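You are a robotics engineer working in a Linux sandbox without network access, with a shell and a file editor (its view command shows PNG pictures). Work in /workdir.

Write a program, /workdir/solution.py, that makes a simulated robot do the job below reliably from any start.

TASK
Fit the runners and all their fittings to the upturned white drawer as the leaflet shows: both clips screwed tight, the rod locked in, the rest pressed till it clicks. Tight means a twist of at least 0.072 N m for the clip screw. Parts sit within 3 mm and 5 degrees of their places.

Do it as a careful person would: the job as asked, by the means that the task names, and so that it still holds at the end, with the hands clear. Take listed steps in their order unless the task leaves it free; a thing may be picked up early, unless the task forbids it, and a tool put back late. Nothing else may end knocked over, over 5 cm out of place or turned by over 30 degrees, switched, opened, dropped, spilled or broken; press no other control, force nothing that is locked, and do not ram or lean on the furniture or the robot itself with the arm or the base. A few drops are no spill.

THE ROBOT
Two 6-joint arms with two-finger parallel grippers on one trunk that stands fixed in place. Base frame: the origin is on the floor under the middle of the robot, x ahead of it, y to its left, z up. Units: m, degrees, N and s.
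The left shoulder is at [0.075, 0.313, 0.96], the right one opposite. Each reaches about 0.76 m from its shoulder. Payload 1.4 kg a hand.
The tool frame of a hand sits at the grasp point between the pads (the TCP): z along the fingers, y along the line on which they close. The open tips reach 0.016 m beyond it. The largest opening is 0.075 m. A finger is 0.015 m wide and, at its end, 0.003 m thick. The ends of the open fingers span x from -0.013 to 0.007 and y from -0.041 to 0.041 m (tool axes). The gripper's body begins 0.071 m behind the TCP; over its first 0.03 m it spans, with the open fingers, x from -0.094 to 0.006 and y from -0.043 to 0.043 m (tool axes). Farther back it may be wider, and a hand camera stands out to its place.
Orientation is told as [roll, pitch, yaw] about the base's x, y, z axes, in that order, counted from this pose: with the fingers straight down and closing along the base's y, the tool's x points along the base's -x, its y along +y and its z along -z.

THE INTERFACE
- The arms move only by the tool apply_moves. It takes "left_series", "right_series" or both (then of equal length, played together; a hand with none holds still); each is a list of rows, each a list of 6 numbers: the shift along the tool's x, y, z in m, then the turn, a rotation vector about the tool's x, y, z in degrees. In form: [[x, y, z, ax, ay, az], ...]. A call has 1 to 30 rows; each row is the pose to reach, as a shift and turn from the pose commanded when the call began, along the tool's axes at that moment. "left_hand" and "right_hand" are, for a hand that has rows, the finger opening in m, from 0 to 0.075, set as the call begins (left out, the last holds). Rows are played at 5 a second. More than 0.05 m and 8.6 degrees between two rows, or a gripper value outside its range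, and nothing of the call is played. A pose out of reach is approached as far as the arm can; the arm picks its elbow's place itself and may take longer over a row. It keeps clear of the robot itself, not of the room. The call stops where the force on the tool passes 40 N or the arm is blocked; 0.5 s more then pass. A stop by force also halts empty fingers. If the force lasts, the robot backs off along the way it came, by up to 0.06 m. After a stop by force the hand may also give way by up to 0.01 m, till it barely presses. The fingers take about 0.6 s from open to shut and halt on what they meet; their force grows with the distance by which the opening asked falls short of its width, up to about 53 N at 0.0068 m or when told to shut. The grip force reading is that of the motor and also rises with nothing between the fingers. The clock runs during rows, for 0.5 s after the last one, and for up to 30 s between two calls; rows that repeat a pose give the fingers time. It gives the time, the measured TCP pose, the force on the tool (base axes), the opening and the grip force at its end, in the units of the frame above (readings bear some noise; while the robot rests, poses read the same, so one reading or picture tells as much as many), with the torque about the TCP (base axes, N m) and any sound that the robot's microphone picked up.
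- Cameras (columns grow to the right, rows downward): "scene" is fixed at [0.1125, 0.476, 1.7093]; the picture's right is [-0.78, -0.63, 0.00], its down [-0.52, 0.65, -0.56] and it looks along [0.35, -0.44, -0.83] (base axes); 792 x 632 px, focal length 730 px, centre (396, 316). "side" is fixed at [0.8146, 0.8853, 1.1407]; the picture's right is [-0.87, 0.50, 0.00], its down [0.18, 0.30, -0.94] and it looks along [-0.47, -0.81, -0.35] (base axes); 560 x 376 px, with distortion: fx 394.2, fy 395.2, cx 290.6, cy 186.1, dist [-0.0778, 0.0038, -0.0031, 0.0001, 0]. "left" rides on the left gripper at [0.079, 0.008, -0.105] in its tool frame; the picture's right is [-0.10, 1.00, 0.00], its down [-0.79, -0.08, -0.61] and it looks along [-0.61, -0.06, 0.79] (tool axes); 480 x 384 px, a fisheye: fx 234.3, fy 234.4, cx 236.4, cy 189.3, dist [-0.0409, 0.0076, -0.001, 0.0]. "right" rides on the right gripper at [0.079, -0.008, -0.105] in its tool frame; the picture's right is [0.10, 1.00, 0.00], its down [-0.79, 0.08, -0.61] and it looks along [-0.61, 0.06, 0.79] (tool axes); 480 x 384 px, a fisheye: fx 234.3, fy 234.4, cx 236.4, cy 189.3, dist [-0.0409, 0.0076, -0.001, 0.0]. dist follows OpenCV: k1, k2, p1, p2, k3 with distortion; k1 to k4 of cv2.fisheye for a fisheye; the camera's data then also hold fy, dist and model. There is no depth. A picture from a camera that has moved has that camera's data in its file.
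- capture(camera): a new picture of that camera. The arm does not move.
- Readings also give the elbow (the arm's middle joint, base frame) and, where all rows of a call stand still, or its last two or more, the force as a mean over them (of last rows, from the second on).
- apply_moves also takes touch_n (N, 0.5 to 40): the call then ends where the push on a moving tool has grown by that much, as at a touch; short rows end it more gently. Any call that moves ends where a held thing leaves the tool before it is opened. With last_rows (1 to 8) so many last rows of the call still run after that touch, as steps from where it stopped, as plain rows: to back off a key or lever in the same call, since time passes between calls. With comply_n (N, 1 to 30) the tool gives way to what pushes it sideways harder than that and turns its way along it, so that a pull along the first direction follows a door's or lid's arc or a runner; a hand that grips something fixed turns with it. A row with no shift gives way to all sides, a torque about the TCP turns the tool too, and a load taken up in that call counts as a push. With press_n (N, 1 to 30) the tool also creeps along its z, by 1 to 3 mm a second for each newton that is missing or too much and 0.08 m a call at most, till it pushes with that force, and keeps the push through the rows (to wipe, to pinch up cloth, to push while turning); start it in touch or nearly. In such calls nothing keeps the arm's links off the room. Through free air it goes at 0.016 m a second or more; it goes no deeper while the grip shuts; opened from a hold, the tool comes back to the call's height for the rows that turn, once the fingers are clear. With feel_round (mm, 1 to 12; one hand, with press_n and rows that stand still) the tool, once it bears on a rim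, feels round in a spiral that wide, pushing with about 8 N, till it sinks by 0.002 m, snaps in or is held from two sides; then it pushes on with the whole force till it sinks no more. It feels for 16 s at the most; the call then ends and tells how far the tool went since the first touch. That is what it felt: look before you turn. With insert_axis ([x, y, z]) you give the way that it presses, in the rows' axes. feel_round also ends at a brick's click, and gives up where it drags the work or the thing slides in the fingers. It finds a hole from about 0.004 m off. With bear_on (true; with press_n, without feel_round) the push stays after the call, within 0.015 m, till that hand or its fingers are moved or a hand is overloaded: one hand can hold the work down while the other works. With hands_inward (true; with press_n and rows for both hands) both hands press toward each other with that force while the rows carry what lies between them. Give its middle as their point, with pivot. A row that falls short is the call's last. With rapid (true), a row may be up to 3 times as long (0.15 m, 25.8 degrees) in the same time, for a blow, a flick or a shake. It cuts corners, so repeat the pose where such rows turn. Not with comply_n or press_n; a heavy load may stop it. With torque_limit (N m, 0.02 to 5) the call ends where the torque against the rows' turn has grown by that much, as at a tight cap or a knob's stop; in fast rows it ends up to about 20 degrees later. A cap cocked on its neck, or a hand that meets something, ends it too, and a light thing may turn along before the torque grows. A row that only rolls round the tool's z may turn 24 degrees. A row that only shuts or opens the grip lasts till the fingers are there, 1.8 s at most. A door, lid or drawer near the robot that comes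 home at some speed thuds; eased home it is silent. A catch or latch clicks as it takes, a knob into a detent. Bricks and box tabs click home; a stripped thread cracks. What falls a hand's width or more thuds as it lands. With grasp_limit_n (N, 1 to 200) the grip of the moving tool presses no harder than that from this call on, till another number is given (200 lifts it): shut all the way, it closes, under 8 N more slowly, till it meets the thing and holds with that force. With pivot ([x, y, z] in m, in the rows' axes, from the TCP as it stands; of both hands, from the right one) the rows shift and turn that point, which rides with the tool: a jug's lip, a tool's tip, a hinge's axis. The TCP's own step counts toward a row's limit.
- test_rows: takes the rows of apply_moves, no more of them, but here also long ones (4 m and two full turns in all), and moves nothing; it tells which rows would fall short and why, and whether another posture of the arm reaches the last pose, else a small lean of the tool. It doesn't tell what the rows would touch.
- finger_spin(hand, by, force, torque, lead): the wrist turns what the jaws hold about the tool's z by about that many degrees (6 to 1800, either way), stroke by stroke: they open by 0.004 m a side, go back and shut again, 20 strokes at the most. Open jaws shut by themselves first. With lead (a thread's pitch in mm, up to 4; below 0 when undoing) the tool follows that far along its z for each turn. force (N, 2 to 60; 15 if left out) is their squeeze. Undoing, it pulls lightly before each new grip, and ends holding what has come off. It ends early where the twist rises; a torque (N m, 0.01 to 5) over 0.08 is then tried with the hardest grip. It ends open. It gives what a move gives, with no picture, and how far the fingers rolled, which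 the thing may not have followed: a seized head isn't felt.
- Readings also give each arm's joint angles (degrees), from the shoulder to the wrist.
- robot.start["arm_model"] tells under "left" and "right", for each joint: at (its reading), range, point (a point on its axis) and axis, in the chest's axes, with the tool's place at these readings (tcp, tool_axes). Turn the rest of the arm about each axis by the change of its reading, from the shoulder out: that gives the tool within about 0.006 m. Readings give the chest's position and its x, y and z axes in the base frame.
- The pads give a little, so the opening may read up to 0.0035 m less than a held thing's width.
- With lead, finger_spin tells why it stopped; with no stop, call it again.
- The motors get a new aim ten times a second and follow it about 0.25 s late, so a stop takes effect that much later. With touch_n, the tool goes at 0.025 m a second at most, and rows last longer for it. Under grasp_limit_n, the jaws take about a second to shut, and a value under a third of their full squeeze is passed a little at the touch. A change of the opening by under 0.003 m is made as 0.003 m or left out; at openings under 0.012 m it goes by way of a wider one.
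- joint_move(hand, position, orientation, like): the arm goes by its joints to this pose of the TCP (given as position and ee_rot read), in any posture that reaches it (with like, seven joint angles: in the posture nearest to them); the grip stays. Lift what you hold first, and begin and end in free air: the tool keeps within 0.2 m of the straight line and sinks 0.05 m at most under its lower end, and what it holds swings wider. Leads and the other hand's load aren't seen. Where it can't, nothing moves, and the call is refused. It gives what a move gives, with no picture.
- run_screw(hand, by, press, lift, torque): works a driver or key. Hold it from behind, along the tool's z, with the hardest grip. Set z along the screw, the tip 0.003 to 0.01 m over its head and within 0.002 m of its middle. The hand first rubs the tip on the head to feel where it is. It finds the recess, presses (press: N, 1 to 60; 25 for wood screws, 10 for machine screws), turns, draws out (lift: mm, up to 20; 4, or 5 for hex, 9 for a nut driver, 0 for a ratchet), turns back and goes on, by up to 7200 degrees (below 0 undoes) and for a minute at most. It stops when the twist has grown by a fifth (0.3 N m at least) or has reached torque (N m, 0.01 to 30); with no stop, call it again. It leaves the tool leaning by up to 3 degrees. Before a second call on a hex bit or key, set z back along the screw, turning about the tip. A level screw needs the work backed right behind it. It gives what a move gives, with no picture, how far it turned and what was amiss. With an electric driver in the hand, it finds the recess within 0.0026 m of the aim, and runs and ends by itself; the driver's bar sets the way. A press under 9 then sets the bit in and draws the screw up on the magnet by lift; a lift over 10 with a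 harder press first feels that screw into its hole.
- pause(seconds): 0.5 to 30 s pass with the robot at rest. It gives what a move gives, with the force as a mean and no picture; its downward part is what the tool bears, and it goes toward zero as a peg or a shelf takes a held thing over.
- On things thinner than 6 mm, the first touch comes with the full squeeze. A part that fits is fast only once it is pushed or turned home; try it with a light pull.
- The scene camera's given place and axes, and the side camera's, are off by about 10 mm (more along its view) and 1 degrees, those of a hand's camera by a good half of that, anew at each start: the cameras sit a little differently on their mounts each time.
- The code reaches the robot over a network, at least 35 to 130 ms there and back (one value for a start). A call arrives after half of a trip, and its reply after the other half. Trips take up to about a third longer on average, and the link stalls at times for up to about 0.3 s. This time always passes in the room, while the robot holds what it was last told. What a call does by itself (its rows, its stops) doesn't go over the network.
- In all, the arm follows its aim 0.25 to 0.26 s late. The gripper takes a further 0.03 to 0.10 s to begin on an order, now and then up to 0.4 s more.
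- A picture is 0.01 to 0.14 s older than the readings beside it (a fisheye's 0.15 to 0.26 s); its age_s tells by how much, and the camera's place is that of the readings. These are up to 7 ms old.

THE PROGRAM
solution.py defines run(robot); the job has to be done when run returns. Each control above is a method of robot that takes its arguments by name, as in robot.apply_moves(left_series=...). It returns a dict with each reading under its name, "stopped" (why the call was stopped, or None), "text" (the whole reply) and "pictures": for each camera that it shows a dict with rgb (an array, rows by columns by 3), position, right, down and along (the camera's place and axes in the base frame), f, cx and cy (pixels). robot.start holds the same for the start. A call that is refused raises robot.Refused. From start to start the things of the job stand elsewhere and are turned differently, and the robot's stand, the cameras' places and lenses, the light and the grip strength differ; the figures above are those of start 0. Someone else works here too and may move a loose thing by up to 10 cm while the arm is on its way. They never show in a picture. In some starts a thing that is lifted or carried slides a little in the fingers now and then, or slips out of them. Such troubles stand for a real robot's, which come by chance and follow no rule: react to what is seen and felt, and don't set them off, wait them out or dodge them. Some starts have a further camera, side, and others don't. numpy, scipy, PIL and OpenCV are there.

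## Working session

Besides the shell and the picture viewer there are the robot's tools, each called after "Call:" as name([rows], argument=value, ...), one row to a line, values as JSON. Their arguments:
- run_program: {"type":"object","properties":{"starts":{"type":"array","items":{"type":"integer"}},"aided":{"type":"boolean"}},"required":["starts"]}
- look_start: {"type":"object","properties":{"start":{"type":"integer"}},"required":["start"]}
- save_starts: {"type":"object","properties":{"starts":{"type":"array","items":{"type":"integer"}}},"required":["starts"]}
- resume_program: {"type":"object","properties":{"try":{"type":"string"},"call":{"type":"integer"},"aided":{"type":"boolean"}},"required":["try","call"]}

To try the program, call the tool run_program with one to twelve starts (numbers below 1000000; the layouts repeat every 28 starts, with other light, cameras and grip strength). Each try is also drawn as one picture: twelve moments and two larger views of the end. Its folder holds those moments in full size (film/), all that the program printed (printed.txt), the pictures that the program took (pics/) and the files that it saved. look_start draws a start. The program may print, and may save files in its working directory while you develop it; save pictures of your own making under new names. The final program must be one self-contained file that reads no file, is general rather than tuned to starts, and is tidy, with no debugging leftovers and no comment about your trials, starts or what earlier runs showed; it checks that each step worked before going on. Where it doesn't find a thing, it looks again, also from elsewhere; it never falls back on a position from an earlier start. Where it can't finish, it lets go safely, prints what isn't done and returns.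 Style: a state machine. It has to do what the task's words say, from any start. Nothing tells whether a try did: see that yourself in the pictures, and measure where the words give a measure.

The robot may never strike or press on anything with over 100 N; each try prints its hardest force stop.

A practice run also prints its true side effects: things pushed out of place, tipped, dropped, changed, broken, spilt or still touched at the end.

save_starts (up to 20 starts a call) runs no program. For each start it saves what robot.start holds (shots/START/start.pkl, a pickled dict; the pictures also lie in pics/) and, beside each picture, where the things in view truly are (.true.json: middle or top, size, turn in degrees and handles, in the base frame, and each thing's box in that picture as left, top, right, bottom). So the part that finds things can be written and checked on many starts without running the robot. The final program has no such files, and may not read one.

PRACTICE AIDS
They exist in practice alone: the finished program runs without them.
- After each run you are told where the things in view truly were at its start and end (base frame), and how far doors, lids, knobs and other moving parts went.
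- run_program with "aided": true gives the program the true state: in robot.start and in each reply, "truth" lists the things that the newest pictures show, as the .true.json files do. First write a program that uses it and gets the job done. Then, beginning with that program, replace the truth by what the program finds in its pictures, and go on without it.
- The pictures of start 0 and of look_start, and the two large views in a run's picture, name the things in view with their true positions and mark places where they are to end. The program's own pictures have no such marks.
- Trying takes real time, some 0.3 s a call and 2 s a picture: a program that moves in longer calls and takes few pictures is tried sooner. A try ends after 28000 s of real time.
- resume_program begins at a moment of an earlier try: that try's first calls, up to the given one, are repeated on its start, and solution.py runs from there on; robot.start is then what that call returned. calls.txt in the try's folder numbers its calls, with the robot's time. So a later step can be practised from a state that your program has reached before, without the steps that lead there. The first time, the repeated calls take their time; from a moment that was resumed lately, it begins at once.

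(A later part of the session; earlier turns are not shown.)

```bash
cd /workdir; cat src/h_grasp.py
```

```text
# ---------------------------------------------------------------- ways to hold a part

GRIP_POINT = vec(1, 0, 7) * MM
TAKING_GAPS = ((7, 7, 0.0), (4.5, 4.5, 0.4), (2.7, 2.7, 1.3), (1.2, 6, 2.2), (6, 1.2, 2.2))
LEAVING_GAPS = ((3.5, 3.5, 0.0), (1.7, 1.7, 0.8))
TIGHTNESS = vec(np.inf, 4.0, 1.8, 0.7, 0.0)
REGRASP = 5.0
TIPS = (0, 24, 51, 12)
SLANTS = attitudes(range(0, 66, 5), 10)
STAGES = [(-0.09, 0.3), (-0.11, 0.23), (-0.03, 0.23), (0.0, 0.31), (-0.03, 0.02), (0.07, 0.25), (-0.1, 0.34), (0.04, 0.03),
          (-0.04, 0.495), (0.04, 0.5), (-0.1, 0.52), (-0.01, 0.545)]


def pad_lines():
    """Places on and round a pad in mm: x, z, how far the pad recedes there, and 1 on its rim, 2 inside, 0 beside it."""
    profile, rows = np.array(FINGER)[::-1], []
    for z in (12.7, 10.6, 8.6, 6.6, 4.5, 2, -1, -5, -11, -19, -30, -44, -60):
        near, far, recess = (np.interp(z, profile[:, 0], profile[:, k]) for k in (1, 2, 3))
        for x in np.linspace(far + 0.3, near - 0.3, 2 + int((near - far) / (2.6 if z > -3 else 9))):
            rows.append([x, z, recess, 0 if z > 11 else 1 + (-3 < z < 9 and far + 1.5 < x < near - 1.5)])
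        rows += [[x, z, recess, 0] for x in (far - 2, near + 2)]
    return np.array(rows, np.float32)


PAD = pad_lines()


def extents(solids, points, axis):
    """Where lines through the points, along an axis of the solids' frame, first enter and last leave them."""
    low, high = np.full(len(points), np.inf), np.full(len(points), -np.inf)
    for s in solids:
        across = np.delete(np.arange(3), axis)
        at = np.flatnonzero(((points >= s.V.min(0)) & (points <= s.V.max(0)))[:, across].all(1))
        slope = np.where(np.abs(s.N[:, axis]) < 1e-6, 1e-6, s.N[:, axis])
        t = -(points[at][:, across] @ s.N[:, across].T + s.D) / slope
        enter, leave = t[:, slope < 0].max(1), t[:, slope > 0].min(1)
        at, enter, leave = at[enter < leave], enter[enter < leave], leave[enter < leave]
        low[at], high[at] = np.minimum(low[at], enter), np.maximum(high[at], leave)
    return low, high


class Grips:
    """Tool poses in a part's frame that hold it, with the width held, the width to pass over, a cost,
    and a number that grips of one attitude at about one place share."""

    def __init__(self, R, p, width, span, cost, family):
        self.R, self.p, self.width, self.span, self.cost, self.family = R, p, width, span, cost, family

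    def __len__(self):
        return len(self.p)

    @staticmethod
    def single(held, width):
        G = inv(held)
        return Grips(G[None, :3, :3], G[None, :3, 3], vec(width), vec(width), vec(0), np.zeros(1, int))

    @staticmethod
    def of(part):
        solids = [s for s in part.shape.solids if not s.flat]
        main = np.vstack([s.V for s in solids[:3 if part.kind.name == 'bearing' else 1]])
        low, high = np.maximum(main.min(0), -0.078), np.minimum(main.max(0), 0.078)
        if part.kind.name == 'damper':
            solids = solids[:-1]
        elif part.kind.name == 'screw':
            low[2] = -0.006
        steps = [np.linspace(a + MM, b - MM, 7 if b - a > 0.012 else 5) for a, b in zip(low, high)]
        along = None if part.axis is None else int(part.axis.argmax())
        found = []
        for axis in range(3) if along is None else (1, along):
            u, v = np.delete(np.arange(3), axis)
            spots = np.array([a * np.eye(3)[u] + b * np.eye(3)[v] for a in steps[u] for b in steps[v]])
            for sign in (1, -1)[:1 if axis == 1 and len(part.twins) > 1 else 2]:
                for swing in range(0, 1 if axis == along else 360, 10):
                    y = sign * np.eye(3)[axis]
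                    z = turn(y, swing) @ np.eye(3)[u]
                    found.append(Grips._tried(part, solids, np.c_[np.cross(y, z), y, z], spots, axis, len(found)))
        return Grips(*map(np.concatenate, zip(*found)))

    @staticmethod
    def _tried(part, solids, R, spots, axis, attitude):
        p = spots - R @ GRIP_POINT
        lines = p[:, None] + (PAD[:, :2] * MM) @ R[:, ::2].T
        low, high = (e.reshape(len(p), -1) for e in extents(solids, lines.reshape(-1, 3), axis))
        low, high, on, inner = low + PAD[:, 2] * MM, high - PAD[:, 2] * MM, PAD[:, 3] > 0, PAD[:, 3] > 1
        bottom, top = np.minimum(low[:, on].min(1), 1), np.maximum(high[:, on].max(1), -1)
        both = (low < bottom[:, None] + 0.4 * MM) & (high > top[:, None] - 0.4 * MM)
        middle, count = (top + bottom) / 2, (both & inner).sum(1)
        span = 2 * np.maximum(high.max(1) - middle, middle - low.min(1))
        p[:, axis] += middle
        palm = (part.shape.points[::4] - p[:, None]) @ R
        clear = ~((palm[..., 2] < -0.06) & (palm[..., 0] > -0.1) & (palm[..., 0] < 0.11)).any(1)
        keep = np.flatnonzero((count > 1) & (span < WIDEST - 0.004) & (top - bottom > 0.003) & clear)
        touch = both[keep] & on
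        centre = touch @ PAD[:, :2] / touch.sum(1, keepdims=True)
        spread = np.sqrt((touch * ((PAD[:, :2] - centre[:, None]) ** 2).sum(2)).sum(1) / touch.sum(1))
        depth = TIP / MM - np.where(touch, PAD[:, 1], 99).min(1)
        lever = np.linalg.norm(np.delete(spots[keep] - part.balance, axis, 1), axis=1) / (0.6 * part.shape.radius + 0.004)
        cost = 2.5 / spread + 8 / depth ** 2 + 1.5 * (np.abs(centre[:, 0] - 1) / 6) ** 3 + 0.6 * lever ** 2 - 0.7
        family = 8 * attitude + np.fix(spots[keep, 0] / 0.0255).astype(int)
        return np.repeat(R[None], len(keep), 0), p[keep], (top - bottom)[keep], span[keep], cost, family


def rate(arm, space, R, p, width, span, gaps, rise=0.0):
    """The cost of standing at each tool pose with the fingers round a part, and the number of the best gaps."""
    cost, choice = np.full(len(p), np.inf), np.zeros(len(p), int)
    at = np.flatnonzero(R[:, 2, 2] < -0.25)
    if len(at):
        q, room = arm.calibration.joints_many(R[at], p[at])
        at, q, room = at[room > 2], q[room > 2], room[room > 2]
    if len(at) and rise:
        room = np.minimum(room, arm.calibration.joints_many(R[at], p[at] + rise * EZ)[1])
        at, q, room = at[room > 2], q[room > 2], room[room > 2]
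    if not len(at):
        return cost, choice
    shut = space.clearance(arm.hand, R[at], p[at], q, width[at])
    for k, (a, b, price) in enumerate(gaps):
        i = np.flatnonzero((cost[at] > price + TIGHTNESS[shut]) & (span[at] + (a + b) * MM < WIDEST))
        if len(i):
            j = at[i]
            level = space.clearance(arm.hand, R[j], p[j] + R[j, :, 1] * (a - b) * MM / 2, q[i], span[j] + (a + b) * MM)
            total = price + TIGHTNESS[np.minimum(level, shut[i])]
            choice[j[total < cost[j]]] = k
            cost[j] = np.minimum(cost[j], total)
    cost[at] += np.maximum(6 / room - 0.4, 0) + 1.5 * R[at, 2, 1] ** 2
    return cost, choice


def pinches(points, middle, radius, R):
    """Places at which the tool, turned by R, pinches a body of these points: turns, places, widths, spans and costs."""
    up = approach(pose(R))
    across = np.cross(R[:, 1], up)
    sides = np.linspace(*np.clip(np.percentile((points - middle) @ across, (15, 85)), -0.06, 0.06), 5)
    p = np.array([middle + s * across + h * up for s in sides for h in (-0.007, -0.0045, -0.002, 0, 0.002)]) - R @ GRIP_POINT
    x, y, z = ((points @ R)[None] - (p @ R)[:, None]).astype(np.float32).transpose(2, 0, 1)
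    depth = TIP - z
    inside = np.minimum(np.minimum(depth, 0.0068 - x), 0.75 * (x + 0.003 + 0.9 * depth))
    (low, high), (first, last), (inner, outer) = ((np.where(m, y, 1).min(1), np.where(m, y, -1).max(1))
                                                  for m in (inside > 0, inside > -0.002, (inside > 0) & (depth > 0.003)))
    keep = (outer - inner > 0.004) & (high - low < 0.06)
    ends = [(inside > 0) & (np.abs(y - end[:, None]) < 0.0008) for end in (low, high)]
    a, b = (np.c_[(x * m).sum(1), (z * m).sum(1)] / np.maximum(m.sum(1), 1)[:, None] for m in ends)
    width, centre = np.maximum(high - low, MM), (high + low) / 2
    lever = np.linalg.norm(((middle - p) @ R)[:, ::2] - (a + b) / 2, axis=1) / (0.6 * radius + 0.004)
    slant = np.linalg.norm(a - b, axis=1) / width
    cost = 3 * slant ** 2 + ((width - outer + inner) / 0.002) ** 2 + 1.5 * lever ** 2
    keep &= cost < 6
    span = 2 * np.maximum(last - centre, centre - first)
    return np.repeat(R[None], keep.sum(), 0), (p + np.outer(centre, R[:, 1]))[keep], width[keep], span[keep], cost[keep]


def placed(grips, R, p):
    """The grips' tool poses for a part at each of these poses, and the number of the grip in each."""
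    return (R[:, None] @ grips.R).reshape(-1, 3, 3), (grips.p @ R.transpose(0, 2, 1) + p[:, None]).reshape(-1, 3), \
        np.tile(np.arange(len(grips)), len(R))


def turned(R, p, turns, pivots):
    return turns @ R, pivots + (turns @ (p - pivots)[..., None])[..., 0]


def approach(T):
    """The way up from a grip that keeps the pads sliding along the part."""
    return unit(EZ - T[2, 1] * T[:3, 1])


class Plan:
    """Chooses grips that bring a part home, by way of laying it down and taking it anew where one grip won't do."""

    def __init__(self, arm, part, space, owner=None):
        """With owner, the plan of the hand on the part's side, that hand goes on from where this one lays the part down."""
        if part.grips is None:
            part.grips = Grips.of(part)
        self.arm, self.part, self.space, self.grips, self.owner = arm, part, space, part.grips, owner
        self.onward = np.mean([self.at_seat(self.grips, lift).min(0) for lift in (0, -0.0006)], 0)
        self.stages = self.values = None

    def at_seat(self, grips, lift):
        """The cost of bringing the part home with each grip, for each of its turns that look the same."""
        part = self.part
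        at = part.seat[:3, 3] + (part.kind.stands + lift) * EZ
        R, p, g = placed(grips, part.seat[:3, :3] @ part.twins, np.tile(at, (len(part.twins), 1)))
        cost = rate(self.arm, self.space, R, p, grips.width[g], grips.span[g], LEAVING_GAPS, part.kind.depth + 0.006)[0]
        at = np.flatnonzero(np.isfinite(cost))
        if len(at):
            pegs = ((part.pegs - grips.p[g[at]])[:, None] @ grips.R[g[at]])[:, 0]
            pushing = loaded(self.arm.hand, self.arm.calibration.joints_many(R[at], p[at])[0], pegs, -part.kind.push * EZ)
            cost[at] += np.clip(5 - room_of(self.arm.hand, pushing), 0, 30)
        overhang = np.linalg.norm((R @ (WRIST - GRIP_POINT))[:, :2], axis=1)
        aside = np.linalg.norm((grips.p + grips.R @ GRIP_POINT - part.pegs)[g, :2], axis=1) / (0.012 + 0.1 * part.shape.radius)
        return (cost + 3 * (1 + R[:, 2, 2]) + 5 * overhang + 0.6 * np.minimum(aside, 1.5) ** 2).reshape(len(part.twins), -1)

    def _stances(self, grips, down, tip):
        """Tool poses for the part lying on the plane z = 0, or held up to tip degrees short of that, from where it falls
        into place; their costs, grips and turns."""
        part = self.part
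        turns, corners = facing(down) @ part.twins, (part.hull - part.balance).T.astype(np.float32)
        R, p, g = placed(grips, turns, -turns @ part.balance)
        twin = np.repeat(np.arange(len(turns)), len(grips))
        keep = R[:, 2, 2] < -math.cos(math.radians(75 + tip))
        keep &= (np.abs(R[:, 2, 1]) < 0.3) | (part.axis is None or len(grips) == 1)
        R, p, g, twin = R[keep], p[keep], g[keep], twin[keep]
        lean = np.cross(R[:, :, 2], -EZ) + 1e-9
        if part.long:
            lean = turns[twin, :, 0] * np.copysign(1, (lean * turns[twin, :, 0]).sum(1, keepdims=True))
        axes, tilts = lean / np.linalg.norm(lean, axis=1, keepdims=True), np.radians(np.arange(0, tip + 10, 3))
        up = (np.cos(tilts)[:, None, None] * EZ + np.sin(tilts)[:, None, None] * np.cross(EZ, axes))[:, :, None] @ turns[twin]
        tall = -(up[:, :, 0].astype(np.float32) @ corners).min(2)
        steps = np.maximum((np.diff(tall, axis=0) > 0).cumprod(0).sum(0) - 3, 0)
        R, p = turned(R, p, Rotation.from_rotvec(axes * tilts[steps, None]).as_matrix() if len(R) else R, 0 * p)
        p[:, 2] += 0.0015 * (tip > 0) + tall[steps, np.arange(len(p))]
        sides = SKIN[:, 3] * R[:, 2, 1:2] * (grips.span[g, None] / 2 + 0.003)
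        heights = (R[:, 2] @ SKIN[:, :3].T * MM + p[:, 2:] + sides) / MM
        level = sum((heights > np.take(HEADROOM, k + SKIN[:, 4].astype(int))).all(1) for k in range(4))
        cost = TIGHTNESS[level] + 0.5 * (tip > 0) + 0.15 * steps + np.maximum(steps - 8, 0)
        keep = (level > 0) & (R[:, 2, 2] < -0.25)
        return R[keep], p[keep], cost[keep], g[keep], twin[keep]

    def _on_stages(self, grips, rest, gaps, tip):
        """For each stage of this rest and each grip: the cost of standing there, and the tool poses that were judged."""
        stages = [s for s in self.stages if s[0] == rest]
        costs = np.full((len(stages), len(grips)), np.inf)
        if not stages:
            return costs, []
        R, p, flat, g, twin = self._stances(grips, self.part.rests[rest][0], tip)
        if not len(p):
            return costs, []
        order = np.argsort(flat + 0.3 * grips.cost[g])
        _, first, member = np.unique((twin * 10000 + grips.family[g])[order], return_index=True, return_inverse=True)
        first, member = order[first], member[np.argsort(order)]
        frames = np.array([s[1] for s in stages])
        Rs, ps, _ = placed(Grips(R[first], p[first], *[None] * 4), frames[:, :3, :3], frames[:, :3, 3])
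        each = np.tile(g[first], len(stages))
        cost = rate(self.arm, self.space, Rs, ps, grips.width[each], grips.span[each], gaps, 0.02)[0].reshape(len(stages), -1)
        cost = cost[:, member] + flat - np.minimum(flat[first][member], np.minimum(cost[:, member], 4))
        np.minimum.at(costs, (np.arange(len(stages))[:, None], g), cost)
        return costs, [frame @ pose(R[i], p[i]) for frame, i in zip(frames, cost.argmin(1))]

    def _places(self, side):
        """The middles of the stages on one side: on the drawer, on the board and on the table."""
        return [apply(self.space.table, vec(x, y * side, 0)) if y > 0.43 else vec(x, y * side, (BOARD_TOP if y > 0.15 else FLOOR_TOP) * MM)
                for x, y in STAGES]

    def _find_stages(self):
        """Flat free places where the part can lie: the rest, a frame on the ground and the part's pose."""
        part, space, self.stages, places = self.part, self.space, [], 0
        for at in self._places(part.side):
            before = len(self.stages)
            if places == 4 or abs(at[1]) < 0.15 and list(PAINTS)[main_paint(part)] in ('ivory', 'steel', 'grey'):
                continue
            for rest, (down, margin) in enumerate(part.rests):
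                for yaw in range(0, 360 * (margin > 9), 30):
                    frame, R = pose(turn(EZ, yaw), at), facing(down)
                    T = frame @ pose(R, -R @ part.balance - EZ * (R[2] @ (part.hull - part.balance).T).min())
                    points = apply(T, part.shape.points[::5])
                    if np.abs(space.height(points, 5) - HEADROOM[5] * MM - at[2]).max() < 0.002:
                        self.stages.append((rest, frame, T))
            places += len(self.stages) > before
        self.stages.sort(key=lambda s: s[0])

    def widen(self):
        """Works out what it costs to get home from each stage, and with each grip by way of a stage."""
        if self.stages is not None:
            return
        if self.owner:
            self.owner.widen()
            self.stages, self.values = self.owner.stages, self.owner.values
        else:
            self._find_stages()
            self.values = np.zeros(0)
        if not self.stages:
            return
        rests = range(len(self.part.rests))
        tips = TIPS[:2 + self.part.long]
        lay = np.min([np.vstack([self._on_stages(self.grips, rest, LEAVING_GAPS[:1], tip)[0] for rest in rests]) for tip in tips], 0)
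        if self.owner:
            self.onward = np.minimum(self.onward, (lay + self.values[:, None]).min(0))
            return
        take = np.vstack([self._on_stages(self.grips, rest, TAKING_GAPS[1:2], 0)[0] for rest in rests]) + self.grips.cost
        risk = np.array([REGRASP + 25 / self.part.rests[s[0]][1] for s in self.stages])
        for _ in range(4):
            self.values = (take + self.onward).min(1) + risk
            self.onward = np.minimum(self.onward, (lay + self.values[:, None]).min(0))

    def _as_it_lies(self):
        """What it costs to get home from a stage on which the part lies as it does now."""
        part = self.part
        rest = np.argmax([(part.twins @ down @ part.T[2, :3] * -1).max() + (margin > 9) for down, margin in part.rests])
        return min([value for value, stage in zip(self.values, self.stages) if stage[0] == rest] + [80])

    def _best(self, R, p, width, span, cost, failed):
        """Of these tool poses round the part: the number, the open hand's pose, the opening and the cost of the best, or None."""
        if not len(p):
            return None
        more, choice = rate(self.arm, self.space, R, p, width, span, TAKING_GAPS, 0.02)
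        cost = cost + more + 1.0 * (1 + R[:, 2, 2])
        for T in failed:
            cost += 4 * np.exp((np.sum(R * T[:3, :3], (1, 2)) - 3) / 0.15)
        for i in np.argsort(cost)[:min(np.isfinite(cost).sum(), 60)]:
            a, b, _ = TAKING_GAPS[choice[i]]
            tool, opening = pose(R[i], p[i] + R[i, :, 1] * (a - b) * MM / 2), span[i] + (a + b) * MM
            if self.open_above(tool, opening):
                return i, tool, opening, cost[i]
        return None

    def _gripping(self, failed):
        """The best of the grips that hold the part squarely."""
        part, grips, twins = self.part, self.grips, self.part.twins
        R, p, g = placed(grips, part.T[:3, :3] @ twins, np.tile(part.T[:3, 3], (len(twins), 1)))
        at = np.flatnonzero((R[:, 2, 2] < -0.3) & np.isfinite(self.onward[g]))
        g = g[at]
        found = self._best(R[at], p[at], grips.width[g], grips.span[g], grips.cost[g] + self.onward[g], failed)
        if found is None:
            return None
        i, tool, opening, cost = found
        lying = part.T @ pose(twins[at[i] // len(grips)])
        held = inv(pose(grips.R[g[i]], grips.p[g[i]]))
        return Take(self, tool, opening, grips.width[g[i]], held, lying, cost - self.onward[g[i]], cost, False)

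    def _snatching(self, failed):
        """The best way to pinch the part anyhow, only to carry it to where it can be gripped squarely."""
        part, R = self.part, SLANTS[np.abs(SLANTS[:, 2, 1]) < 0.5]
        points = apply(part.T, part.shape.points[::1 + len(part.shape.points) // 350]).astype(np.float32)
        middle = apply(part.T, part.balance)
        nearest = points[np.linalg.norm(points - self.arm.calibration.base[:3, 3] - shoulder(self.arm.hand), axis=1).argmin()]
        R = R[self.arm.calibration.joints_many(R, (middle + nearest) / 2 - R @ GRIP_POINT)[1] > 1]
        R = R[np.argsort(2 * R[:, 2, 1] ** 2 + R[:, 2, 2] + np.random.default_rng(len(failed)).uniform(0, 1.5, len(R)))[:900]]
        found = [pinches(points, middle, part.shape.radius, attitude) for attitude in R]
        if not found:
            return None
        R, p, width, span, cost = map(np.concatenate, zip(*found))
        found = self._best(R, p, width, span, cost + 2.5, failed)
        if found is None:
            return None
        i, tool, opening, cost = found
        return Take(self, tool, opening, width[i], inv(pose(R[i], p[i])) @ part.T, part.T, cost, cost + self._as_it_lies() + 1.5, True)

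    def open_above(self, T, opening):
        p = T[:3, 3] + np.outer((0.004, 0.01, 0.018, 0.026), approach(T))
        R = np.repeat(T[None, :3, :3], len(p), 0)
        q, room = self.arm.calibration.joints_many(R, p)
        return room.min() > 0.5 and self.space.clearance(self.arm.hand, R, p, q, opening, 1).all()

    def take(self, failed=()):
        """The best way to take the part from where it lies, or None; failed lists tool poses that didn't work."""
        best = self._gripping(failed)
        if best is None or best.cost > REGRASP + 3:
            self.widen()
            best = self._gripping(failed)
        if self.part.state == 'loose' and (best is None or best.cost > REGRASP + 3 and best.strain > 2.5):
            best = cheapest([best, self._snatching(failed)])
        return best

    def leave(self, held, width, home=True):
        """Where the held part is to go: its pose, and whether that is its seat."""
        grip, part = Grips.single(held, width), self.part
        direct = np.min([self.at_seat(grip, lift)[:, 0] + lift / 0.001 for lift in (0, 0.0015)], 0) + (0 if home else np.inf)
        options = [(direct.min() - 2, part.seat @ pose(part.twins[direct.argmin()]), True)]
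        if direct.min() > REGRASP + 3:
            self.widen()
            for rest in range(len(part.rests)):
                values = np.minimum(self.values[[s[0] == rest for s in self.stages]], 90)
                for tip in TIPS:
                    costs, tools = self._on_stages(grip, rest, LEAVING_GAPS, tip)
                    options += [(cost + value, tool @ held, False) for cost, value, tool in zip(costs[:, 0], values, tools)]
        best = min(options, key=lambda option: option[0])
        return best[1:] if np.isfinite(best[0]) else (self._anyhow(held, width), False)

    def _anyhow(self, held, width):
        """The pose in which the part comes nearest to a stage, however it then falls."""
        turns, corners = SLANTS[SLANTS[:, 2, 2] < -0.7][::3], apply(held, self.part.hull)
        lowest = (turns[:, 2] @ corners.T).min(1)
        bottom = np.minimum(lowest, skin_at(turns, 0 * turns[:, 0], width + 0.007)[..., 2].min(1) - 0.0015)
        offsets = -(turns @ corners.mean(0)) * vec(1, 1, 0) - np.outer(bottom, EZ)
        places = [place * vec(1, 1, 0) for place in self._places(self.arm.side)]
        p = np.vstack([offsets + place + self.space.height(place, 7) * EZ - HEADROOM[7] * MM * EZ for place in places])
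        R, widths = np.tile(turns, (len(places), 1, 1)), np.full(len(p), width)
        cost = np.minimum(rate(self.arm, self.space, R, p, widths, widths, LEAVING_GAPS, 0.02)[0], 50)
        drop = p[:, 2] + np.tile(lowest, len(places)) - np.repeat([self.space.height(place) for place in places], len(turns))
        best = np.argmin(cost + drop / 0.002 + R[:, 2, 2])
        return pose(R[best], p[best]) @ held


class Take:
    """A planned grip: the tool's pose and opening, the width held, the part's pose in the hand and where it lies,
    the cost of the grip alone (strain) and with all that follows, and whether it is a mere pinch."""

    def __init__(self, plan, tool, opening, width, held, lying, strain, cost, rough):
        self.plan, self.tool, self.opening, self.width, self.held = plan, tool, opening, width, held
        self.lying, self.strain, self.cost, self.rough = lying, strain, cost, rough


def cheapest(takes):
    return min(filter(None, takes), key=lambda take: take.cost, default=None)


# ---------------------------------------------------------------- bringing a part into reach

HOOK_ATTITUDES = attitudes(range(30, 66, 5), 8)
HANDLES = {'left': ((-60, 60), 0.022, 0.02), 'right': ((-80, -50, -20, 10, 35, 60, 85), 0.0185, 0.046)}
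DRAG_LIFT = 11


def slide(hand, distance):
    """The board's motion when this hand's end goes so far away from the robot and the other end stays."""
    return nudge(np.r_[0, 0, 0, 0, 0, -SIGN[hand] * distance / (HANDLE_Y + 0.43)], -0.43 * SIGN[hand] * EY)


def handle(arm, space, distance):
    """The tool's pose on the rod's cradle or on the driver's rails for dragging the board so far, or None.
    The hand leans the way that it pulls, as its wrist is weak across."""
    places, depth, width = HANDLES[arm.hand]
    way, best = np.sign(distance), (np.inf, None)
    for lean in range(5, 46, 5):
        R = np.repeat([turn(EY, way * lean) @ DOWN], len(places), 0)
        lowest = skin_at(R[:1], np.zeros((1, 3)), 0.0, SKIN[:TIP_SKIN])[..., 2].min()
        p = np.array([[x * MM - R[0, 0] @ GRIP_POINT, HANDLE_Y * arm.side, depth - lowest] for x in places])
        q, room = arm.calibration.joints_many(R, p)
        for shift in (0, distance):
            moved, reaching = arm.calibration.joints_many(R, p + shift * EX)
            pulling = loaded(arm.hand, moved, GRIP_POINT, DRAG_LIFT * EZ + 12 * way * EX)
            room = np.minimum(room, np.minimum(reaching, room_of(arm.hand, pulling) + 2))
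        level = space.clearance(arm.hand, R, p + MM * EZ, q, width + 0.012)
        cost = abs(lean - 32 + 8 * way) / 8 + TIGHTNESS[level] + np.where(room > 0.5, np.clip(7 - room, 0, None), np.inf)
        if cost.min() < best[0]:
            best = cost.min(), pose(R[0], p[cost.argmin()])
    return best[1]


def hook(arm, part, space, crowded, length):
    """Tool poses that draw the part toward the shoulder, with the shut fingertips behind it; crowded is the space with the part."""
    middle = apply(part.T, part.balance) * vec(1, 1, 0)
    way = unit((apply(arm.calibration.base, shoulder(arm.hand)) - middle) * vec(1, 1, 0))
    across, top = np.cross(EZ, way), crowded.height(middle + np.outer(np.arange(-0.01, 0.01, MM), way)).max()
    R = HOOK_ATTITUDES[HOOK_ATTITUDES[:, :, 2] @ way < -0.4]
    skin = skin_at(R, 0 * R[:, 0], 0.0, SKIN[SKIN[:, 4] < 2])
    tips = skin[np.arange(len(R)), skin[..., 2].argmin(1)]
    best, steps = (np.inf, []), np.arange(0, length + 0.01, 0.005)
    for height in np.arange(0.002, max(top - 0.0045, 0.0021), 0.003):
        below = skin[..., 2] - tips[:, 2:] < max(top - height, 0.004)
        low, high = np.where(below, skin @ across, 1).min(1), np.where(below, skin @ across, -1).max(1)
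        starts = middle + np.outer(height - tips[:, 2], EZ) - np.outer(tips @ way, way) - np.outer((low + high) / 2, across)
        at = np.arange(len(R))
        for behind in np.arange(0.004, part.shape.radius + 0.05, 0.002):
            p = starts[at] - behind * way
            q, room = arm.calibration.joints_many(R[at], p) if len(at) else (None, at)
            if not (room > 2).any():
                break
            at, p, q, room = (a[room > 2] for a in (at, p, q, room))
            free = crowded.clearance(arm.hand, R[at], p, q, 0.0, 3) > 2
            cost = 3 * (1 + R[at, 2, 2]) + 4 * (height / top) ** 2 + 6 / room - (high - low)[at] / 0.02
            for i in np.flatnonzero(free)[np.argsort(cost[free])][:5]:
                Rs, ps = np.repeat(R[None, at[i]], len(steps), 0), p[i] + np.outer(steps, way)
                qs, rooms = arm.calibration.joints_many(Rs, ps)
                count = np.cumprod((rooms > 2) & (space.clearance(arm.hand, Rs, ps, qs, 0.0, 2) > 1)).sum()
                total = cost[i] + 4 * (1 - count / len(steps))
                if count > 3 and total < best[0]:
                    best = total, [pose(Rs[0], place) for place in ps[:count]]
            at = at[~free]
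    return best[1]
```

```bash
cd /workdir; cat src/e_arm.py src/g_space.py
```

```text
# ---------------------------------------------------------------- one arm

PLAY = np.radians([0.35, 1.2, 0.9, 0.7, 0.55, 0.6])
SHAKE = vec(1, -1, 1, -1, 1, 1)
SHOULDER, WRIST_JOINTS = np.eye(6)[1], vec(0, 0, 0, 1, 1, 1)
SWINGS = (1.9, -1.45, 0.9)
USUAL_BIAS = np.radians([0.03, 0.1, 0.2, 0, 0, 0.08])
FLOOR = LOW + vec(0.02, 0.02, 0.33, 0.02, 0.02, 0.02)
TRUNK = Shape([box('hand', -50, 166, -440, 440, 790, 857)], 100)


def play_at(q):
    """How far each joint's command leads it before friction lets it move; the shoulder's play grows with its load."""
    return PLAY * (1 + SHOULDER * max(2.4 * levers(q[None])[0, 1] - 0.75, -0.1))


class Calibration:
    """Learns the true tool pose, in the board frame, for the joint angles that are read.

    The state holds the base's pose, joint offsets, the tool's offset, backlash, sag and a local remainder.
    """

    SPREAD = np.r_[[0.025, 0.025, 0.012], np.radians([1, 1, 2]), np.radians([0.6, 1.0, 1.0, 3.5, 2.0, 1.5]), [0.003, 0.003, 0.005],
                   np.radians([1.0] * 3), np.radians([0.08] * 6), np.radians([0, 1.5, 1.5, 4.0, 2.0, 0])]
    USUAL = np.r_[np.zeros(14), 0.005, np.zeros(3), np.radians([0.22, 0.08, 0.03, 0.08, 0.13, 0.08, 0, 2.0, -1.0, 5.0, 2.5, 0])]
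    LOCAL = np.r_[[0.0006] * 3, np.radians([0.12] * 3)]

    def __init__(self, hand, board):
        self.hand, self.start, self.pivot = hand, inv(board), vec(0, 0.2 * SIGN[hand], 0.1)
        self.x = np.r_[self.USUAL, np.zeros(6)]
        self.P = np.diag(np.r_[self.SPREAD, self.LOCAL] ** 2)
        self.last, self.base = None, self.start

    def _kept(self, q):
        return 0.0 if self.last is None else math.exp(-norm(q - self.last) / 0.5)

    def _bent(self, q, lag=0.0):
        return q + self.x[6:12] + self.x[18:24] * np.tanh(lag / PLAY) + self.x[24:30] * levers(q)

    def _features(self, q, lag):
        T, none = self.true(q, lag), np.zeros((3, 3))
        J, R = np.kron(np.eye(2), self.base[:3, :3]) @ jacobian(self.hand, self._bent(q[None], lag)[0]), T[:3, :3]
        lever = np.cross(np.eye(3), T[:3, 3] - self.pivot).T
        return np.hstack([np.r_[np.eye(3), none], np.r_[lever, np.eye(3)], J, np.r_[R, none], np.r_[none, R],
                          J * np.tanh(lag / PLAY), J * levers(q[None])])

    def excess(self, q, lag, goal):
        """How far the joints truly stand from where they would at the readings goal."""
        return (self._bent(q[None], lag) - self._bent(goal[None]))[0]

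    def doubt(self, q):
        F = self._features(q, 0.0)
        return F @ self.P[:-6, :-6] @ F.T + np.diag(self.LOCAL ** 2)

    def true_many(self, q, lag=0.0):
        R, p = forward_many(self.hand, self._bent(q, lag))
        return self.base[:3, :3] @ R @ exp3(self.x[15:18]), apply(self.base, p + R @ self.x[12:15])

    def true(self, q, lag=0.0):
        (R,), (p,) = self.true_many(q[None], lag)
        return nudge(self._kept(q) * self.x[-6:], p) @ pose(R, p)

    def joints_many(self, R, p):
        """Joint angles, and their room, at which the tool truly has these many poses."""
        back = inv(self.base)
        R = back[:3, :3] @ R @ exp3(-self.x[15:18])
        q = bent = solve_many(self.hand, R, apply(back, p) - R @ self.x[12:15])
        for _ in range(3):
            q = q + bent - self._bent(q)
        return q, np.where(bent[:, 2] > FORE_BEND + 0.05, room_of(self.hand, q), -10)

    def joints(self, T):
        q = self.joints_many(T[None, :3, :3], T[None, :3, 3])[0][0]
        T = nudge(-self._kept(q) * self.x[-6:], T[:3, 3]) @ T
        return self.joints_many(T[None, :3, :3], T[None, :3, 3])[0][0]

    def learn(self, q, lag, T, before, after):
        """Takes in a tool pose T that was fitted under the covariance before and came out with the covariance after."""
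        kept, expected = self._kept(q), self.true(q, lag)
        fade = np.r_[np.ones(len(self.x) - 6), [kept] * 6]
        self.x, self.P, self.last = self.x * fade, self.P * np.outer(fade, fade), q
        self.P[-6:, -6:] += np.diag(self.LOCAL ** 2 * (1.03 - kept ** 2))
        H, miss = np.c_[self._features(q, lag), np.eye(6)], offset_of(T @ inv(expected), expected[:3, 3])
        if miss @ np.linalg.solve(before, miss) > 20:
            self.P[:2, :2] += 0.5 * np.outer(miss[:2], miss[:2])
            self.P[-6:, -6:] += 0.25 * np.outer(miss, miss)
        news = np.linalg.inv(after) - np.linalg.inv(before)
        gain = self.P @ H.T @ np.linalg.inv(np.eye(6) + news @ H @ self.P @ H.T)
        self.x, self.P = self.x + gain @ np.linalg.solve(after, miss), self.P - gain @ news @ H @ self.P
        self.base = nudge(self.x[:6], self.pivot) @ self.start

    def follow(self, M, doubt):
        """Takes in that the board has slid by M, give or take the doubt."""
        self.start = self.base = inv(M) @ self.base
        self.x[:6], self.last = 0, None
        self.P[(0, 1, 5), (0, 1, 5)] += (doubt * vec(1, 1, 2)) ** 2


class Arm:
    """Moves one hand. Its joints are soft springs with friction, so fine moves shake them loose."""

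    def __init__(self, robot, hand, board):
        self.robot, self.hand, self.side = robot, hand, SIGN[hand]
        self.gripper, self.calibration = Gripper(hand), Calibration(hand, board)
        self.mount = self.gripper.camera
        self.opening, self.heard, self.bias, self.adrift = WIDEST, [], USUAL_BIAS, False
        self.burden, self.burden_at = 0.0, np.zeros(3)
        self.rest, self.shunned = solve(hand, pose(turn(EY, -25) @ DOWN, (0.32, 0.44 * self.side, 1.04))), []
        self.take(robot.start)
        self.command = self.read

    def take(self, reply):
        self.reply, self.read = reply, read_pose(self.hand, reply)
        self.q = solve(self.hand, self.read)
        self.listen(reply)
        self.width, self.squeeze = reply[self.hand + '_grip_width'], reply[self.hand + '_grasp_force']
        self.force = np.array(reply.get(self.hand + '_mean force', reply[self.hand + '_ft_force']))

    def listen(self, reply):
        self.heard += re.findall('snap|click|pop|crack|thud', str(reply.get('heard', '')))

    def lag(self):
        return np.clip(self.q - solve(self.hand, self.command), -2 * PLAY, 2 * PLAY)

    def pose(self):
        return self.calibration.true(self.q, self.lag())

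    def joints_for(self, T):
        return self.calibration.joints(T)

    def play(self, path, opening=None, **options):
        """Commands these joint angles in turn, one a row; tells whether all were played."""
        poses = []
        for q in path:
            T, before = forward(self.hand, np.clip(q, FLOOR, HIGH - 0.02)), poses[-1] if poses else self.command
            shift, swing = gap(before, T)
            n = int(max(shift / 0.048, swing / 8.3) / (3 if options.get('rapid') else 1)) + 1
            poses += [blend(before, T, (i + 1) / n) for i in range(n)]
        if opening is not None:
            self.opening = options[self.hand + '_hand'] = float(np.clip(opening, 0, WIDEST))
        for first in range(0, len(poses), 30):
            rows = [self.command] + poses[first:first + 30]
            self.take(self.robot.apply_moves(**{self.hand + '_series': rows_of(rows[0], rows[1:])}, **options))
            self.command = rows[-1]
            remarks = ' '.join(str(value) for name, value in self.reply.items() if 'out of reach' in name)
            short = re.search(r'row (\d+).*?short by (\d+\.?\d*)', remarks)
            if self.reply['stopped']:
                self.command = self.read
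            elif short:
                aimed, before = rows[int(short[1])], rows[int(short[1]) - 1]
                self.command = blend(aimed, before, min(float(short[2]) / (gap(aimed, before)[0] + 1e-9), 1))
            if self.reply['stopped'] or short:
                self.adrift = True
                return False
        return True

    def hold(self, rows=1, opening=None, **options):
        return self.play([solve(self.hand, self.command)] * rows, opening, **options)

    def flex(self, q, force, point):
        """How far the joints give under a force at a point of the tool."""
        lever = forward(self.hand, q)[:3, :3] @ point
        return jacobian(self.hand, q).T @ np.r_[force, np.cross(lever, force)] / SPRING

    def aim(self, q):
        """The command under which the arm, with what it carries, rests at these joint angles."""
        return q - self.bias - self.flex(q, -self.burden * EZ, self.burden_at)

    def led(self, path):
        """Rows along these joint angles in which each joint's command leads it by its friction's play."""
        return [self.aim(q) + play_at(q) * np.clip((q - before) / 0.003, -1, 1) for before, q in zip([self.q] + path, path)]

    def glide(self, goals, opening=None):
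        """Goes through these joint angles, straight in joint space."""
        path, q = [], self.q
        for goal in goals:
            middle = [forward(self.hand, q + (goal - q) * s) for s in (0, 0.5, 1)]
            shift, swing = np.add(gap(*middle[:2]), gap(*middle[1:]))
            n = int(max(shift / 0.04, swing / 7.5, np.abs(goal - q).max() / 0.2)) + 1
            path += [q + (goal - q) * (i + 1) / n for i in range(n)]
            q = goal
        path = self.led(path)
        done = self.play(path + path[-1:] * 2, opening)
        self.adrift |= np.abs((self.q - q) / play_at(q)).max() > 3
        return done

    @staticmethod
    def shaken(centres, sizes, joints=1):
        """Rows that swing the joints about these centres, by so many times their friction's play."""
        return [q + joints * SHAKE * np.sign(size) * (play + (abs(size) - 1) * PLAY ** 2 / play)
                for q, size, play in zip(centres, sizes, map(play_at, centres)) for _ in (0, 1)]

    def through(self, poses, size=1.25):
        """Rows that lead through these true poses, swinging so that friction doesn't bend the way."""
        return self.shaken([self.aim(self.joints_for(T)) for T in poses], size * (-1.0) ** np.arange(len(poses), 0, -1))

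    def settle(self, T, by=(), opening=None, first=(), **options):
        """Comes to rest at the true pose T in free air, by way of some poses."""
        q = self.aim(self.joints_for(T))
        return self.play(list(first) + self.through(by) + self.shaken([q] * 3, SWINGS) + [q], opening, **options)

    def anchor(self, T):
        """Finds what the arm is commanded after a stop, from where it comes to rest when it is sent to T in free air."""
        rests = 0
        for _ in range(8):
            if self.settle(T):
                resting = forward(self.hand, self.aim(self.q))
                rests = 1 + rests * (gap(resting, self.command)[0] < 0.007)
                note('anchor', off(resting, self.command))
                self.command = blend(self.command, resting, 1 / rests)
                self.adrift = rests < 3
                if not self.adrift:
                    break
        return not self.adrift

    def adapt(self, T, gain):
        """Learns from where the arm has come to rest, sent to T, what its command is off by."""
        miss = np.clip(self.q - self.joints_for(T), -0.5 * PLAY, 0.5 * PLAY)
        self.bias = self.bias + gain * (miss + 0.5 * (USUAL_BIAS - self.bias))

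    def trimming(self, goal, point, free):
        """What the free joints must add to the goal to bring the tool's point there while the others stay where they stuck,
        and by how much the point misses if the shoulder alone moves."""
        J, excess = jacobian(self.hand, goal), self.calibration.excess(self.q, self.lag(), goal)
        J[:3] += np.cross(J[3:].T, forward(self.hand, goal)[:3, :3] @ point).T
        J *= vec(1, 1, 0.3 + 0.7 * free[1], 0.02, 0.02, 0.05)[:, None]
        miss = J @ excess
        return np.linalg.lstsq(J * free, -J @ (excess * (1 - free)), rcond=1e-6)[0], norm(miss - J[:, 1] * miss[2] / J[2, 1])

    def trim(self, T):
        """Brings the fingertips to where they are at the pose T by the wrist alone."""
        goal = self.joints_for(T)
        q = np.where(WRIST_JOINTS, self.aim(goal) + self.trimming(goal, TIP * EZ, WRIST_JOINTS)[0], solve(self.hand, self.command))
        return self.play(self.shaken([q] * 3, SWINGS, WRIST_JOINTS) + [q])

    def land(self, T, point, force, by=()):
        """Shakes the hand to rest just over the pose T, lowers it by the shoulder alone and bears on lightly at the point."""
        goal, point = self.joints_for(T), apply(inv(T), point)
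        lower = SHOULDER / -jacobian(self.hand, goal)[2, 1]
        over, down = self.aim(goal) - 0.0035 * lower, 0.0045 * lower + SHOULDER * play_at(goal)
        if not self.play(self.through(by) + self.shaken([over] * 3, SWINGS) + [over]):
            return False
        change, miss = self.trimming(goal, point, WRIST_JOINTS + SHOULDER)
        rows, down = [], down + change * SHOULDER
        if miss > 0.0006:
            over = over + change * WRIST_JOINTS
            rows = self.shaken([over] * 3, SWINGS, WRIST_JOINTS)
        load, wrist = self.flex(goal, -force * EZ, point), WRIST_JOINTS * SHAKE * PLAY
        bearing = [over + down + share * load + swing * wrist for share, swing in ((0.6, 1), (1, 1), (1, -1), (1, -1), (1, 0))]
        return self.play(rows + [over + 0.6 * down, over + down] + bearing)

    def miss(self, T):
        return apply(self.pose(), TIP * EZ) - apply(T, TIP * EZ)

    def pushing(self, T, force, point):
        """The command that makes the tool, held at T, push with this force through this point."""
        q = self.joints_for(T)
        return self.aim(q) + self.flex(q, force, apply(inv(T), point))

    def view(self):
        reply = self.robot.capture(camera=self.hand)
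        self.listen(reply)
        view = View(reply['pictures'][self.hand])
        view.T = self.pose() @ self.mount
        view.own, view.others = self.gripper.bodies(self.width, inv(self.mount)), [Body(TRUNK, self.calibration.base)]
        return view

    def find_mount(self, picture):
        """Takes the camera's true place on the gripper from the outlines of the fingers; tells how well they fit."""
        view, bodies = View(picture), self.gripper.bodies(self.width)
        view.T = self.gripper.camera
        eye, prior = view.T[:3, 3], stiffness((0.004, 0.004, 0.009), 0.45, view.T[:3, :3])
        fit = max((Fit([view], bodies, [], eye, prior, start, (6, 4, 2.5, 1.5, 1.5)) for start in best_moves(view, bodies, eye, prior)),
                  key=lambda fit: fit.score)
        self.mount = inv(fit.M) @ view.T
        return fit.score


# ---------------------------------------------------------------- free space

MARGINS = (0.5, 1.5, 2.5, 4, 6, 9, 13, 18)
HEADROOM = (0.3, 0.7, 1.0, 1.2, 4, 8, 12, 17)
BALLS = (21, 35, 47)
CORNER, CELLS = vec(-0.48, -0.68), (940, 1360)
TRAVEL = 5


def hand_points():
    """Points on a hand's skin in mm, with the finger that carries each and how much extra room it wants."""
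    rows = []
    profile = np.array(FINGER)[::-1]
    for z in (TIP / MM, 8, 5, 2, -1, -4, -8, -13, -18, -24, -30, -37, -45, -53, -62, -71):
        near, far, a, b, c, d = (np.interp(z, profile[:, 0], profile[:, k]) for k in range(1, 7))
        zone = int(z < -6) + int(z < -32)
        for s in np.linspace(0, 1, 2 + int((near - far) / (7, 10, 20)[zone])):
            skin = [c + s * (d - c)] + [a + s * (b - a)] * (s in (0, 1))
            rows += [[near + s * (far - near), side * y, z, side, zone] for y in skin for side in (1, -1)]
    rows += [[x, y, z, 0, 2] for x in (-94, -69, -44, -19, 6) for y in (-43, 0, 43) for z in (-71, -86, -101) if y or x in (-94, 6)]
    rows += [[-88, 0, -115, 0, 2], [10, 0, -114, 0, 3], [35, 0, -114, 0, 3], [58, 0, -114, 0, 3]]
    return np.array(sorted(rows, key=lambda row: row[4]), np.float32)


SKIN = hand_points()
TIP_SKIN = int((SKIN[:, 4] == 0).sum())


def skin_at(R, p, opening, rows=SKIN):
    points = (rows[:, :3] * MM) @ R.transpose(0, 2, 1).astype(np.float32) + p[:, None].astype(np.float32)
    return points + rows[:, 3:4] * (R[:, :, 1] * (np.asarray(opening) / 2).reshape(-1, 1)).astype(np.float32)[:, None]


def paint_heights(heights, bodies):
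    for body in bodies:
        for s in body.shape.solids:
            if s.flat:
                continue
            V = apply(body.T, s.V)
            low = np.clip(np.floor((V[:, :2].min(0) - CORNER) / MM), 0, CELLS).astype(int)
            high = np.clip(np.ceil((V[:, :2].max(0) - CORNER) / MM), 0, CELLS).astype(int)
            x, y = (CORNER[k] + (np.arange(low[k], high[k]) + 0.5) * MM for k in (0, 1))
            top, bottom = np.full((len(x), len(y)), 1.0), np.full((len(x), len(y)), -1.0)
            for n, d in zip(s.N @ body.T[:3, :3].T, s.D):
                level = -(d - n @ body.T[:3, 3] + n[0] * x[:, None] + n[1] * y) / (n[2] if abs(n[2]) > 1e-5 else 1e-5)
                top, bottom = (np.minimum(top, level), bottom) if n[2] > -1e-5 else (top, np.maximum(bottom, level))
            window = heights[low[0]:high[0], low[1]:high[1]]
            np.maximum(window, np.where(top >= bottom, top * 1e4, -1000).astype(np.int16), out=window)
    return heights


def ground_heights(table):
    """The table at this pose, with the leaflets behind the board and the room's sides, in tenths of a mm."""
    u, v = np.meshgrid(*[CORNER[k] / MM + np.arange(CELLS[k], dtype=np.float32) + 0.5 for k in (0, 1)], indexing='ij')
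    x, y = (a * u + b * v + c / MM for a, b, _, c in inv(table)[:2])
    heights = np.where(x > -196, 0.0, -100.0)
    behind = x - np.where(y > -5, 285, 232)
    heights = np.where(behind > 0, np.minimum(1.74 * behind, 270), heights)
    heights[(y > 640) & (x > -196)] = 100
    heights[y < -585] = 600
    return (heights * 10).astype(np.int16)


def disk(radius):
    s = np.arange(-int(radius + 0.5), int(radius + 0.5) + 1)
    return (np.hypot(s[:, None], s) <= radius + 0.5).astype(np.uint8)


class Space:
    """Height maps of what stands on the table, grown by several margins."""

    def __init__(self, scene, without=None):
        self.table = scene.table.T
        self.heights = grown = paint_heights(scene.ground.copy(), scene.landmarks(without) + scene.surroundings(without)[1:])
        self.fine = np.empty((len(MARGINS), *CELLS), np.int16)
        reached = 0
        for k, (margin, headroom) in enumerate(zip(MARGINS, HEADROOM)):
            grown, reached = cv2.dilate(grown, disk(int(margin + 0.5) - reached)), int(margin + 0.5)
            self.fine[k] = grown + int(10 * headroom)
        small = cv2.dilate(self.heights, np.ones((4, 4), np.uint8), anchor=(0, 0))[::4, ::4]
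        self.coarse = np.array([np.max([cv2.dilate(small, disk(s * r / 4)) + int(10 * r * math.sqrt(1 - max(s - 0.2, 0) ** 2))
                                        for s in (0.3, 0.55, 0.8, 1.0)], 0) for r in BALLS])

    @staticmethod
    def cells(points, size=1):
        i, j = (np.clip(((points[..., k] - CORNER[k]) * (1000 / size)).astype(np.int32), 0, CELLS[k] // size - 1) for k in (0, 1))
        return i * (CELLS[1] // size) + j

    def height(self, points, level=None):
        return (self.heights if level is None else self.fine[level]).ravel()[self.cells(np.asarray(points))] * 1e-4

    def levels(self, points, zones, most):
        """For each set of points, how many of the margins it keeps: 0 means that it strikes something."""
        cells, z = self.cells(points) + zones * self.heights.size, points[..., 2] * 1e4
        kept, alive = np.zeros(len(points), int), np.arange(len(points))
        for level in range(most):
            at = np.minimum(cells[alive] + level * self.heights.size, cells[alive] % self.heights.size + self.fine[1:].size)
            alive = alive[(z[alive] > self.fine.ravel()[at]).all(1)]
            kept[alive] += 1
        return kept

    def clearance(self, hand, R, p, q, opening, most=4, spare=0.0):
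        """The number of margins that the hand keeps at each of these poses."""
        opening = np.broadcast_to(opening, len(p))
        centres, sizes = balls_at(hand, R, p, q), np.array([0, 1, 1, 2, 2, 2])
        over = centres[..., 2] - self.coarse.ravel()[self.cells(centres, 4) + sizes * self.coarse[0].size] * 1e-4
        kept = np.where(over.min(1) > spare, most, 0)
        for rows in (SKIN[:TIP_SKIN], SKIN[TIP_SKIN:]):
            alive = np.flatnonzero(kept)
            for i in np.array_split(alive, 1 + len(alive) // 2000):
                kept[i] = np.minimum(kept[i], self.levels(skin_at(R[i], p[i], opening[i], rows), rows[:, 4].astype(np.int32), most))
        return kept

    def sight(self, eyes, point):
        """Whether the point can be seen from each of these places."""
        s = np.r_[np.arange(0.004, 0.04, 0.004), np.arange(0.04, 0.2, 0.01)]
        ways = (eyes - point) / np.linalg.norm(eyes - point, axis=1, keepdims=True)
        line = point + ways[:, None] * s[:, None]
        return (line[..., 2] > self.height(line)).all(1)


def stack(poses):
    poses = np.asarray(poses)
    return poses[:, :3, :3], poses[:, :3, 3]


def route(arm, space, goal, load=None):
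    """Joint angles to pass on the way to the joint angles goal, clear of everything; load is points in the tool frame."""
    hand, start = arm.hand, arm.q

    def raised(q, height, back):
        T = forward(hand, q)
        inward = unit((shoulder(hand) - T[:3, 3]) * vec(1, 1, 0))
        return np.clip(solve(hand, shifted(T, height * EZ + back * inward)), FLOOR + 0.06, HIGH - 0.06)

    def kept(stops):
        path = np.vstack([np.linspace(a, b, 2 + int(np.abs(b - a).max() / 0.03)) for a, b in zip(stops, stops[1:])])
        R, p = arm.calibration.true_many(path)
        levels = space.clearance(hand, R, p, path, arm.opening, TRAVEL + 1, 0.006)
        if load is not None:
            levels = np.minimum(levels, space.levels(load @ R.transpose(0, 2, 1) + p[:, None], 0, TRAVEL + 1))
        ends = [np.linalg.norm(p - p[k], axis=1) + 0.15 * np.abs(path - path[k]).max(1) for k in (0, -1)]
        wanted = np.minimum(np.minimum(levels[0] + ends[0] // 0.02, levels[-1] + ends[1] // 0.02), TRAVEL + 1)
        room = room_of(hand, path)
        cramped = np.maximum(min(room[0], room[-1], 2.0) - 0.5 - room, 0).sum()
        overboard = 0 if load is None else np.maximum(min(p[0, 0], p[-1, 0], -0.15) - 0.012 - p[:, 0], 0).sum() / 0.05
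        floor = np.minimum(np.minimum(p[0, 2] + 0.3 * ends[0], p[-1, 2] + 0.3 * ends[1]) - 0.008, 0.065)
        skimming = np.maximum(floor - p[:, 2], 0).sum() / 0.03
        return float(np.sum(np.maximum(wanted - levels, 0) ** 2 * (1 + 3 * (levels < 2))) + cramped + overboard + skimming)

    plans = [[start, goal]]
    low = [forward(hand, q)[2, 3] - TABLE_HEIGHT for q in (start, goal)]
    for top in (0.06, 0.1, 0.14, 0.18, 0.22, 0.27):
        for back in (0.0, 0.05, -0.06, -0.12):
            lifts = [[raised(q, h, back * (h > 0.03)) for h in sorted({min(top - z, 0.03), top - z}) if h > 0]
                     for q, z in zip((start, goal), low)]
            plans.append([start] + lifts[0] + lifts[1][::-1] + [goal])
    for top in (0.2, 0.27):
        lifts = [raised(q, max(top - z, 0), 0) for q, z in zip((start, goal), low)]
        plans.append([start, lifts[0], arm.rest, lifts[1], goal])
    faults = []
    for plan in plans:
        faults.append(kept(plan))
        if faults[-1] == 0:
            break
    return plans[int(np.argmin(faults))][1:], min(faults)


def attitudes(leans, step):
    """Tool orientations: every lean in every direction, with every roll."""
    turns = [turn(EZ, a) @ turn(EY, -lean) @ turn(EZ, roll - a) @ DOWN for lean in leans
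             for a in np.arange(0, 360, 360 / max(1, round(360 * math.sin(math.radians(lean)) / step)))
             for roll in np.arange(-180, 180, step)]
    return np.array(turns)


VIEW_ATTITUDES = attitudes((0, 15, 30, 45, 60), 20)
VIEW_RAYS = np.array([[0, -0.15, 1], [0, -0.5, 1], [0.45, -0.25, 1], [-0.45, -0.25, 1], [0, 0.1, 1]])


def viewpoint(arm, space, point, distance, others=(), steep=1.0):
    """Joint angles from which the hand's camera sees the point well, and from another side than the others did."""
    rays = VIEW_RAYS / np.linalg.norm(VIEW_RAYS, axis=1, keepdims=True)
    spots = np.vstack([apply(arm.mount, rays * distance * s) for s in (1, 1.25, 1.6, 2.1)])
    R = np.repeat(VIEW_ATTITUDES, len(spots), 0)
    p = point - (VIEW_ATTITUDES @ spots.T).transpose(0, 2, 1).reshape(-1, 3)
    q, room = arm.calibration.joints_many(R, p)
    eyes = p + R @ arm.mount[:3, 3]
    far = np.linalg.norm(eyes - point, axis=1)
    ways = (eyes - point) / far[:, None]
    cost = 3 * np.log(far / distance) + steep * 3 * (1 - ways[:, 2]) + 0.5 * np.abs(q - arm.q).max(1) \
        + np.tile([0, 0.2, 0.3, 0.3, 0.3], len(p) // len(rays))
    for eye in others:
        cost += 4 * np.exp(-(np.degrees(np.arccos(np.clip(ways @ unit(eye - point), -1, 1))) / 32) ** 2)
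    for shunned in arm.shunned:
        cost += 8 * np.exp(-((q - shunned) ** 2).sum(1) / 0.3)
    tips = p[:, 2] + TIP * R[:, 2, 2] - 0.04 * np.abs(R[:, 2, 1])
    order = np.flatnonzero((room > 4) & (tips > max(point[2] + 0.022, 0.036)))
    order = order[np.argsort(cost[order])][:1500]
    if not len(order):
        return None
    free = space.clearance(arm.hand, R[order], p[order], q[order], WIDEST, TRAVEL + 3, 0.012) > TRAVEL + 2
    hidden = sum(~space.sight(eyes[order], point + d * EZ) for d in (0.0, 0.006, 0.014))
    eye, spot = (apply(inv(arm.calibration.base), P) for P in (eyes[order], point))
    passing = eye + (spot - eye) * np.clip((eye[:, 2:] - 0.857) / np.maximum(eye[:, 2:] - spot[2], MM), 0, 1)
    hidden = hidden + np.clip((0.195 - passing[:, 0]) / 0.005, 0, 6) * (np.abs(passing[:, 1]) < 0.47)
    total = cost[order] + hidden + 100 * ~free
    return q[order[total.argmin()]] if total.min() < 50 else None
```

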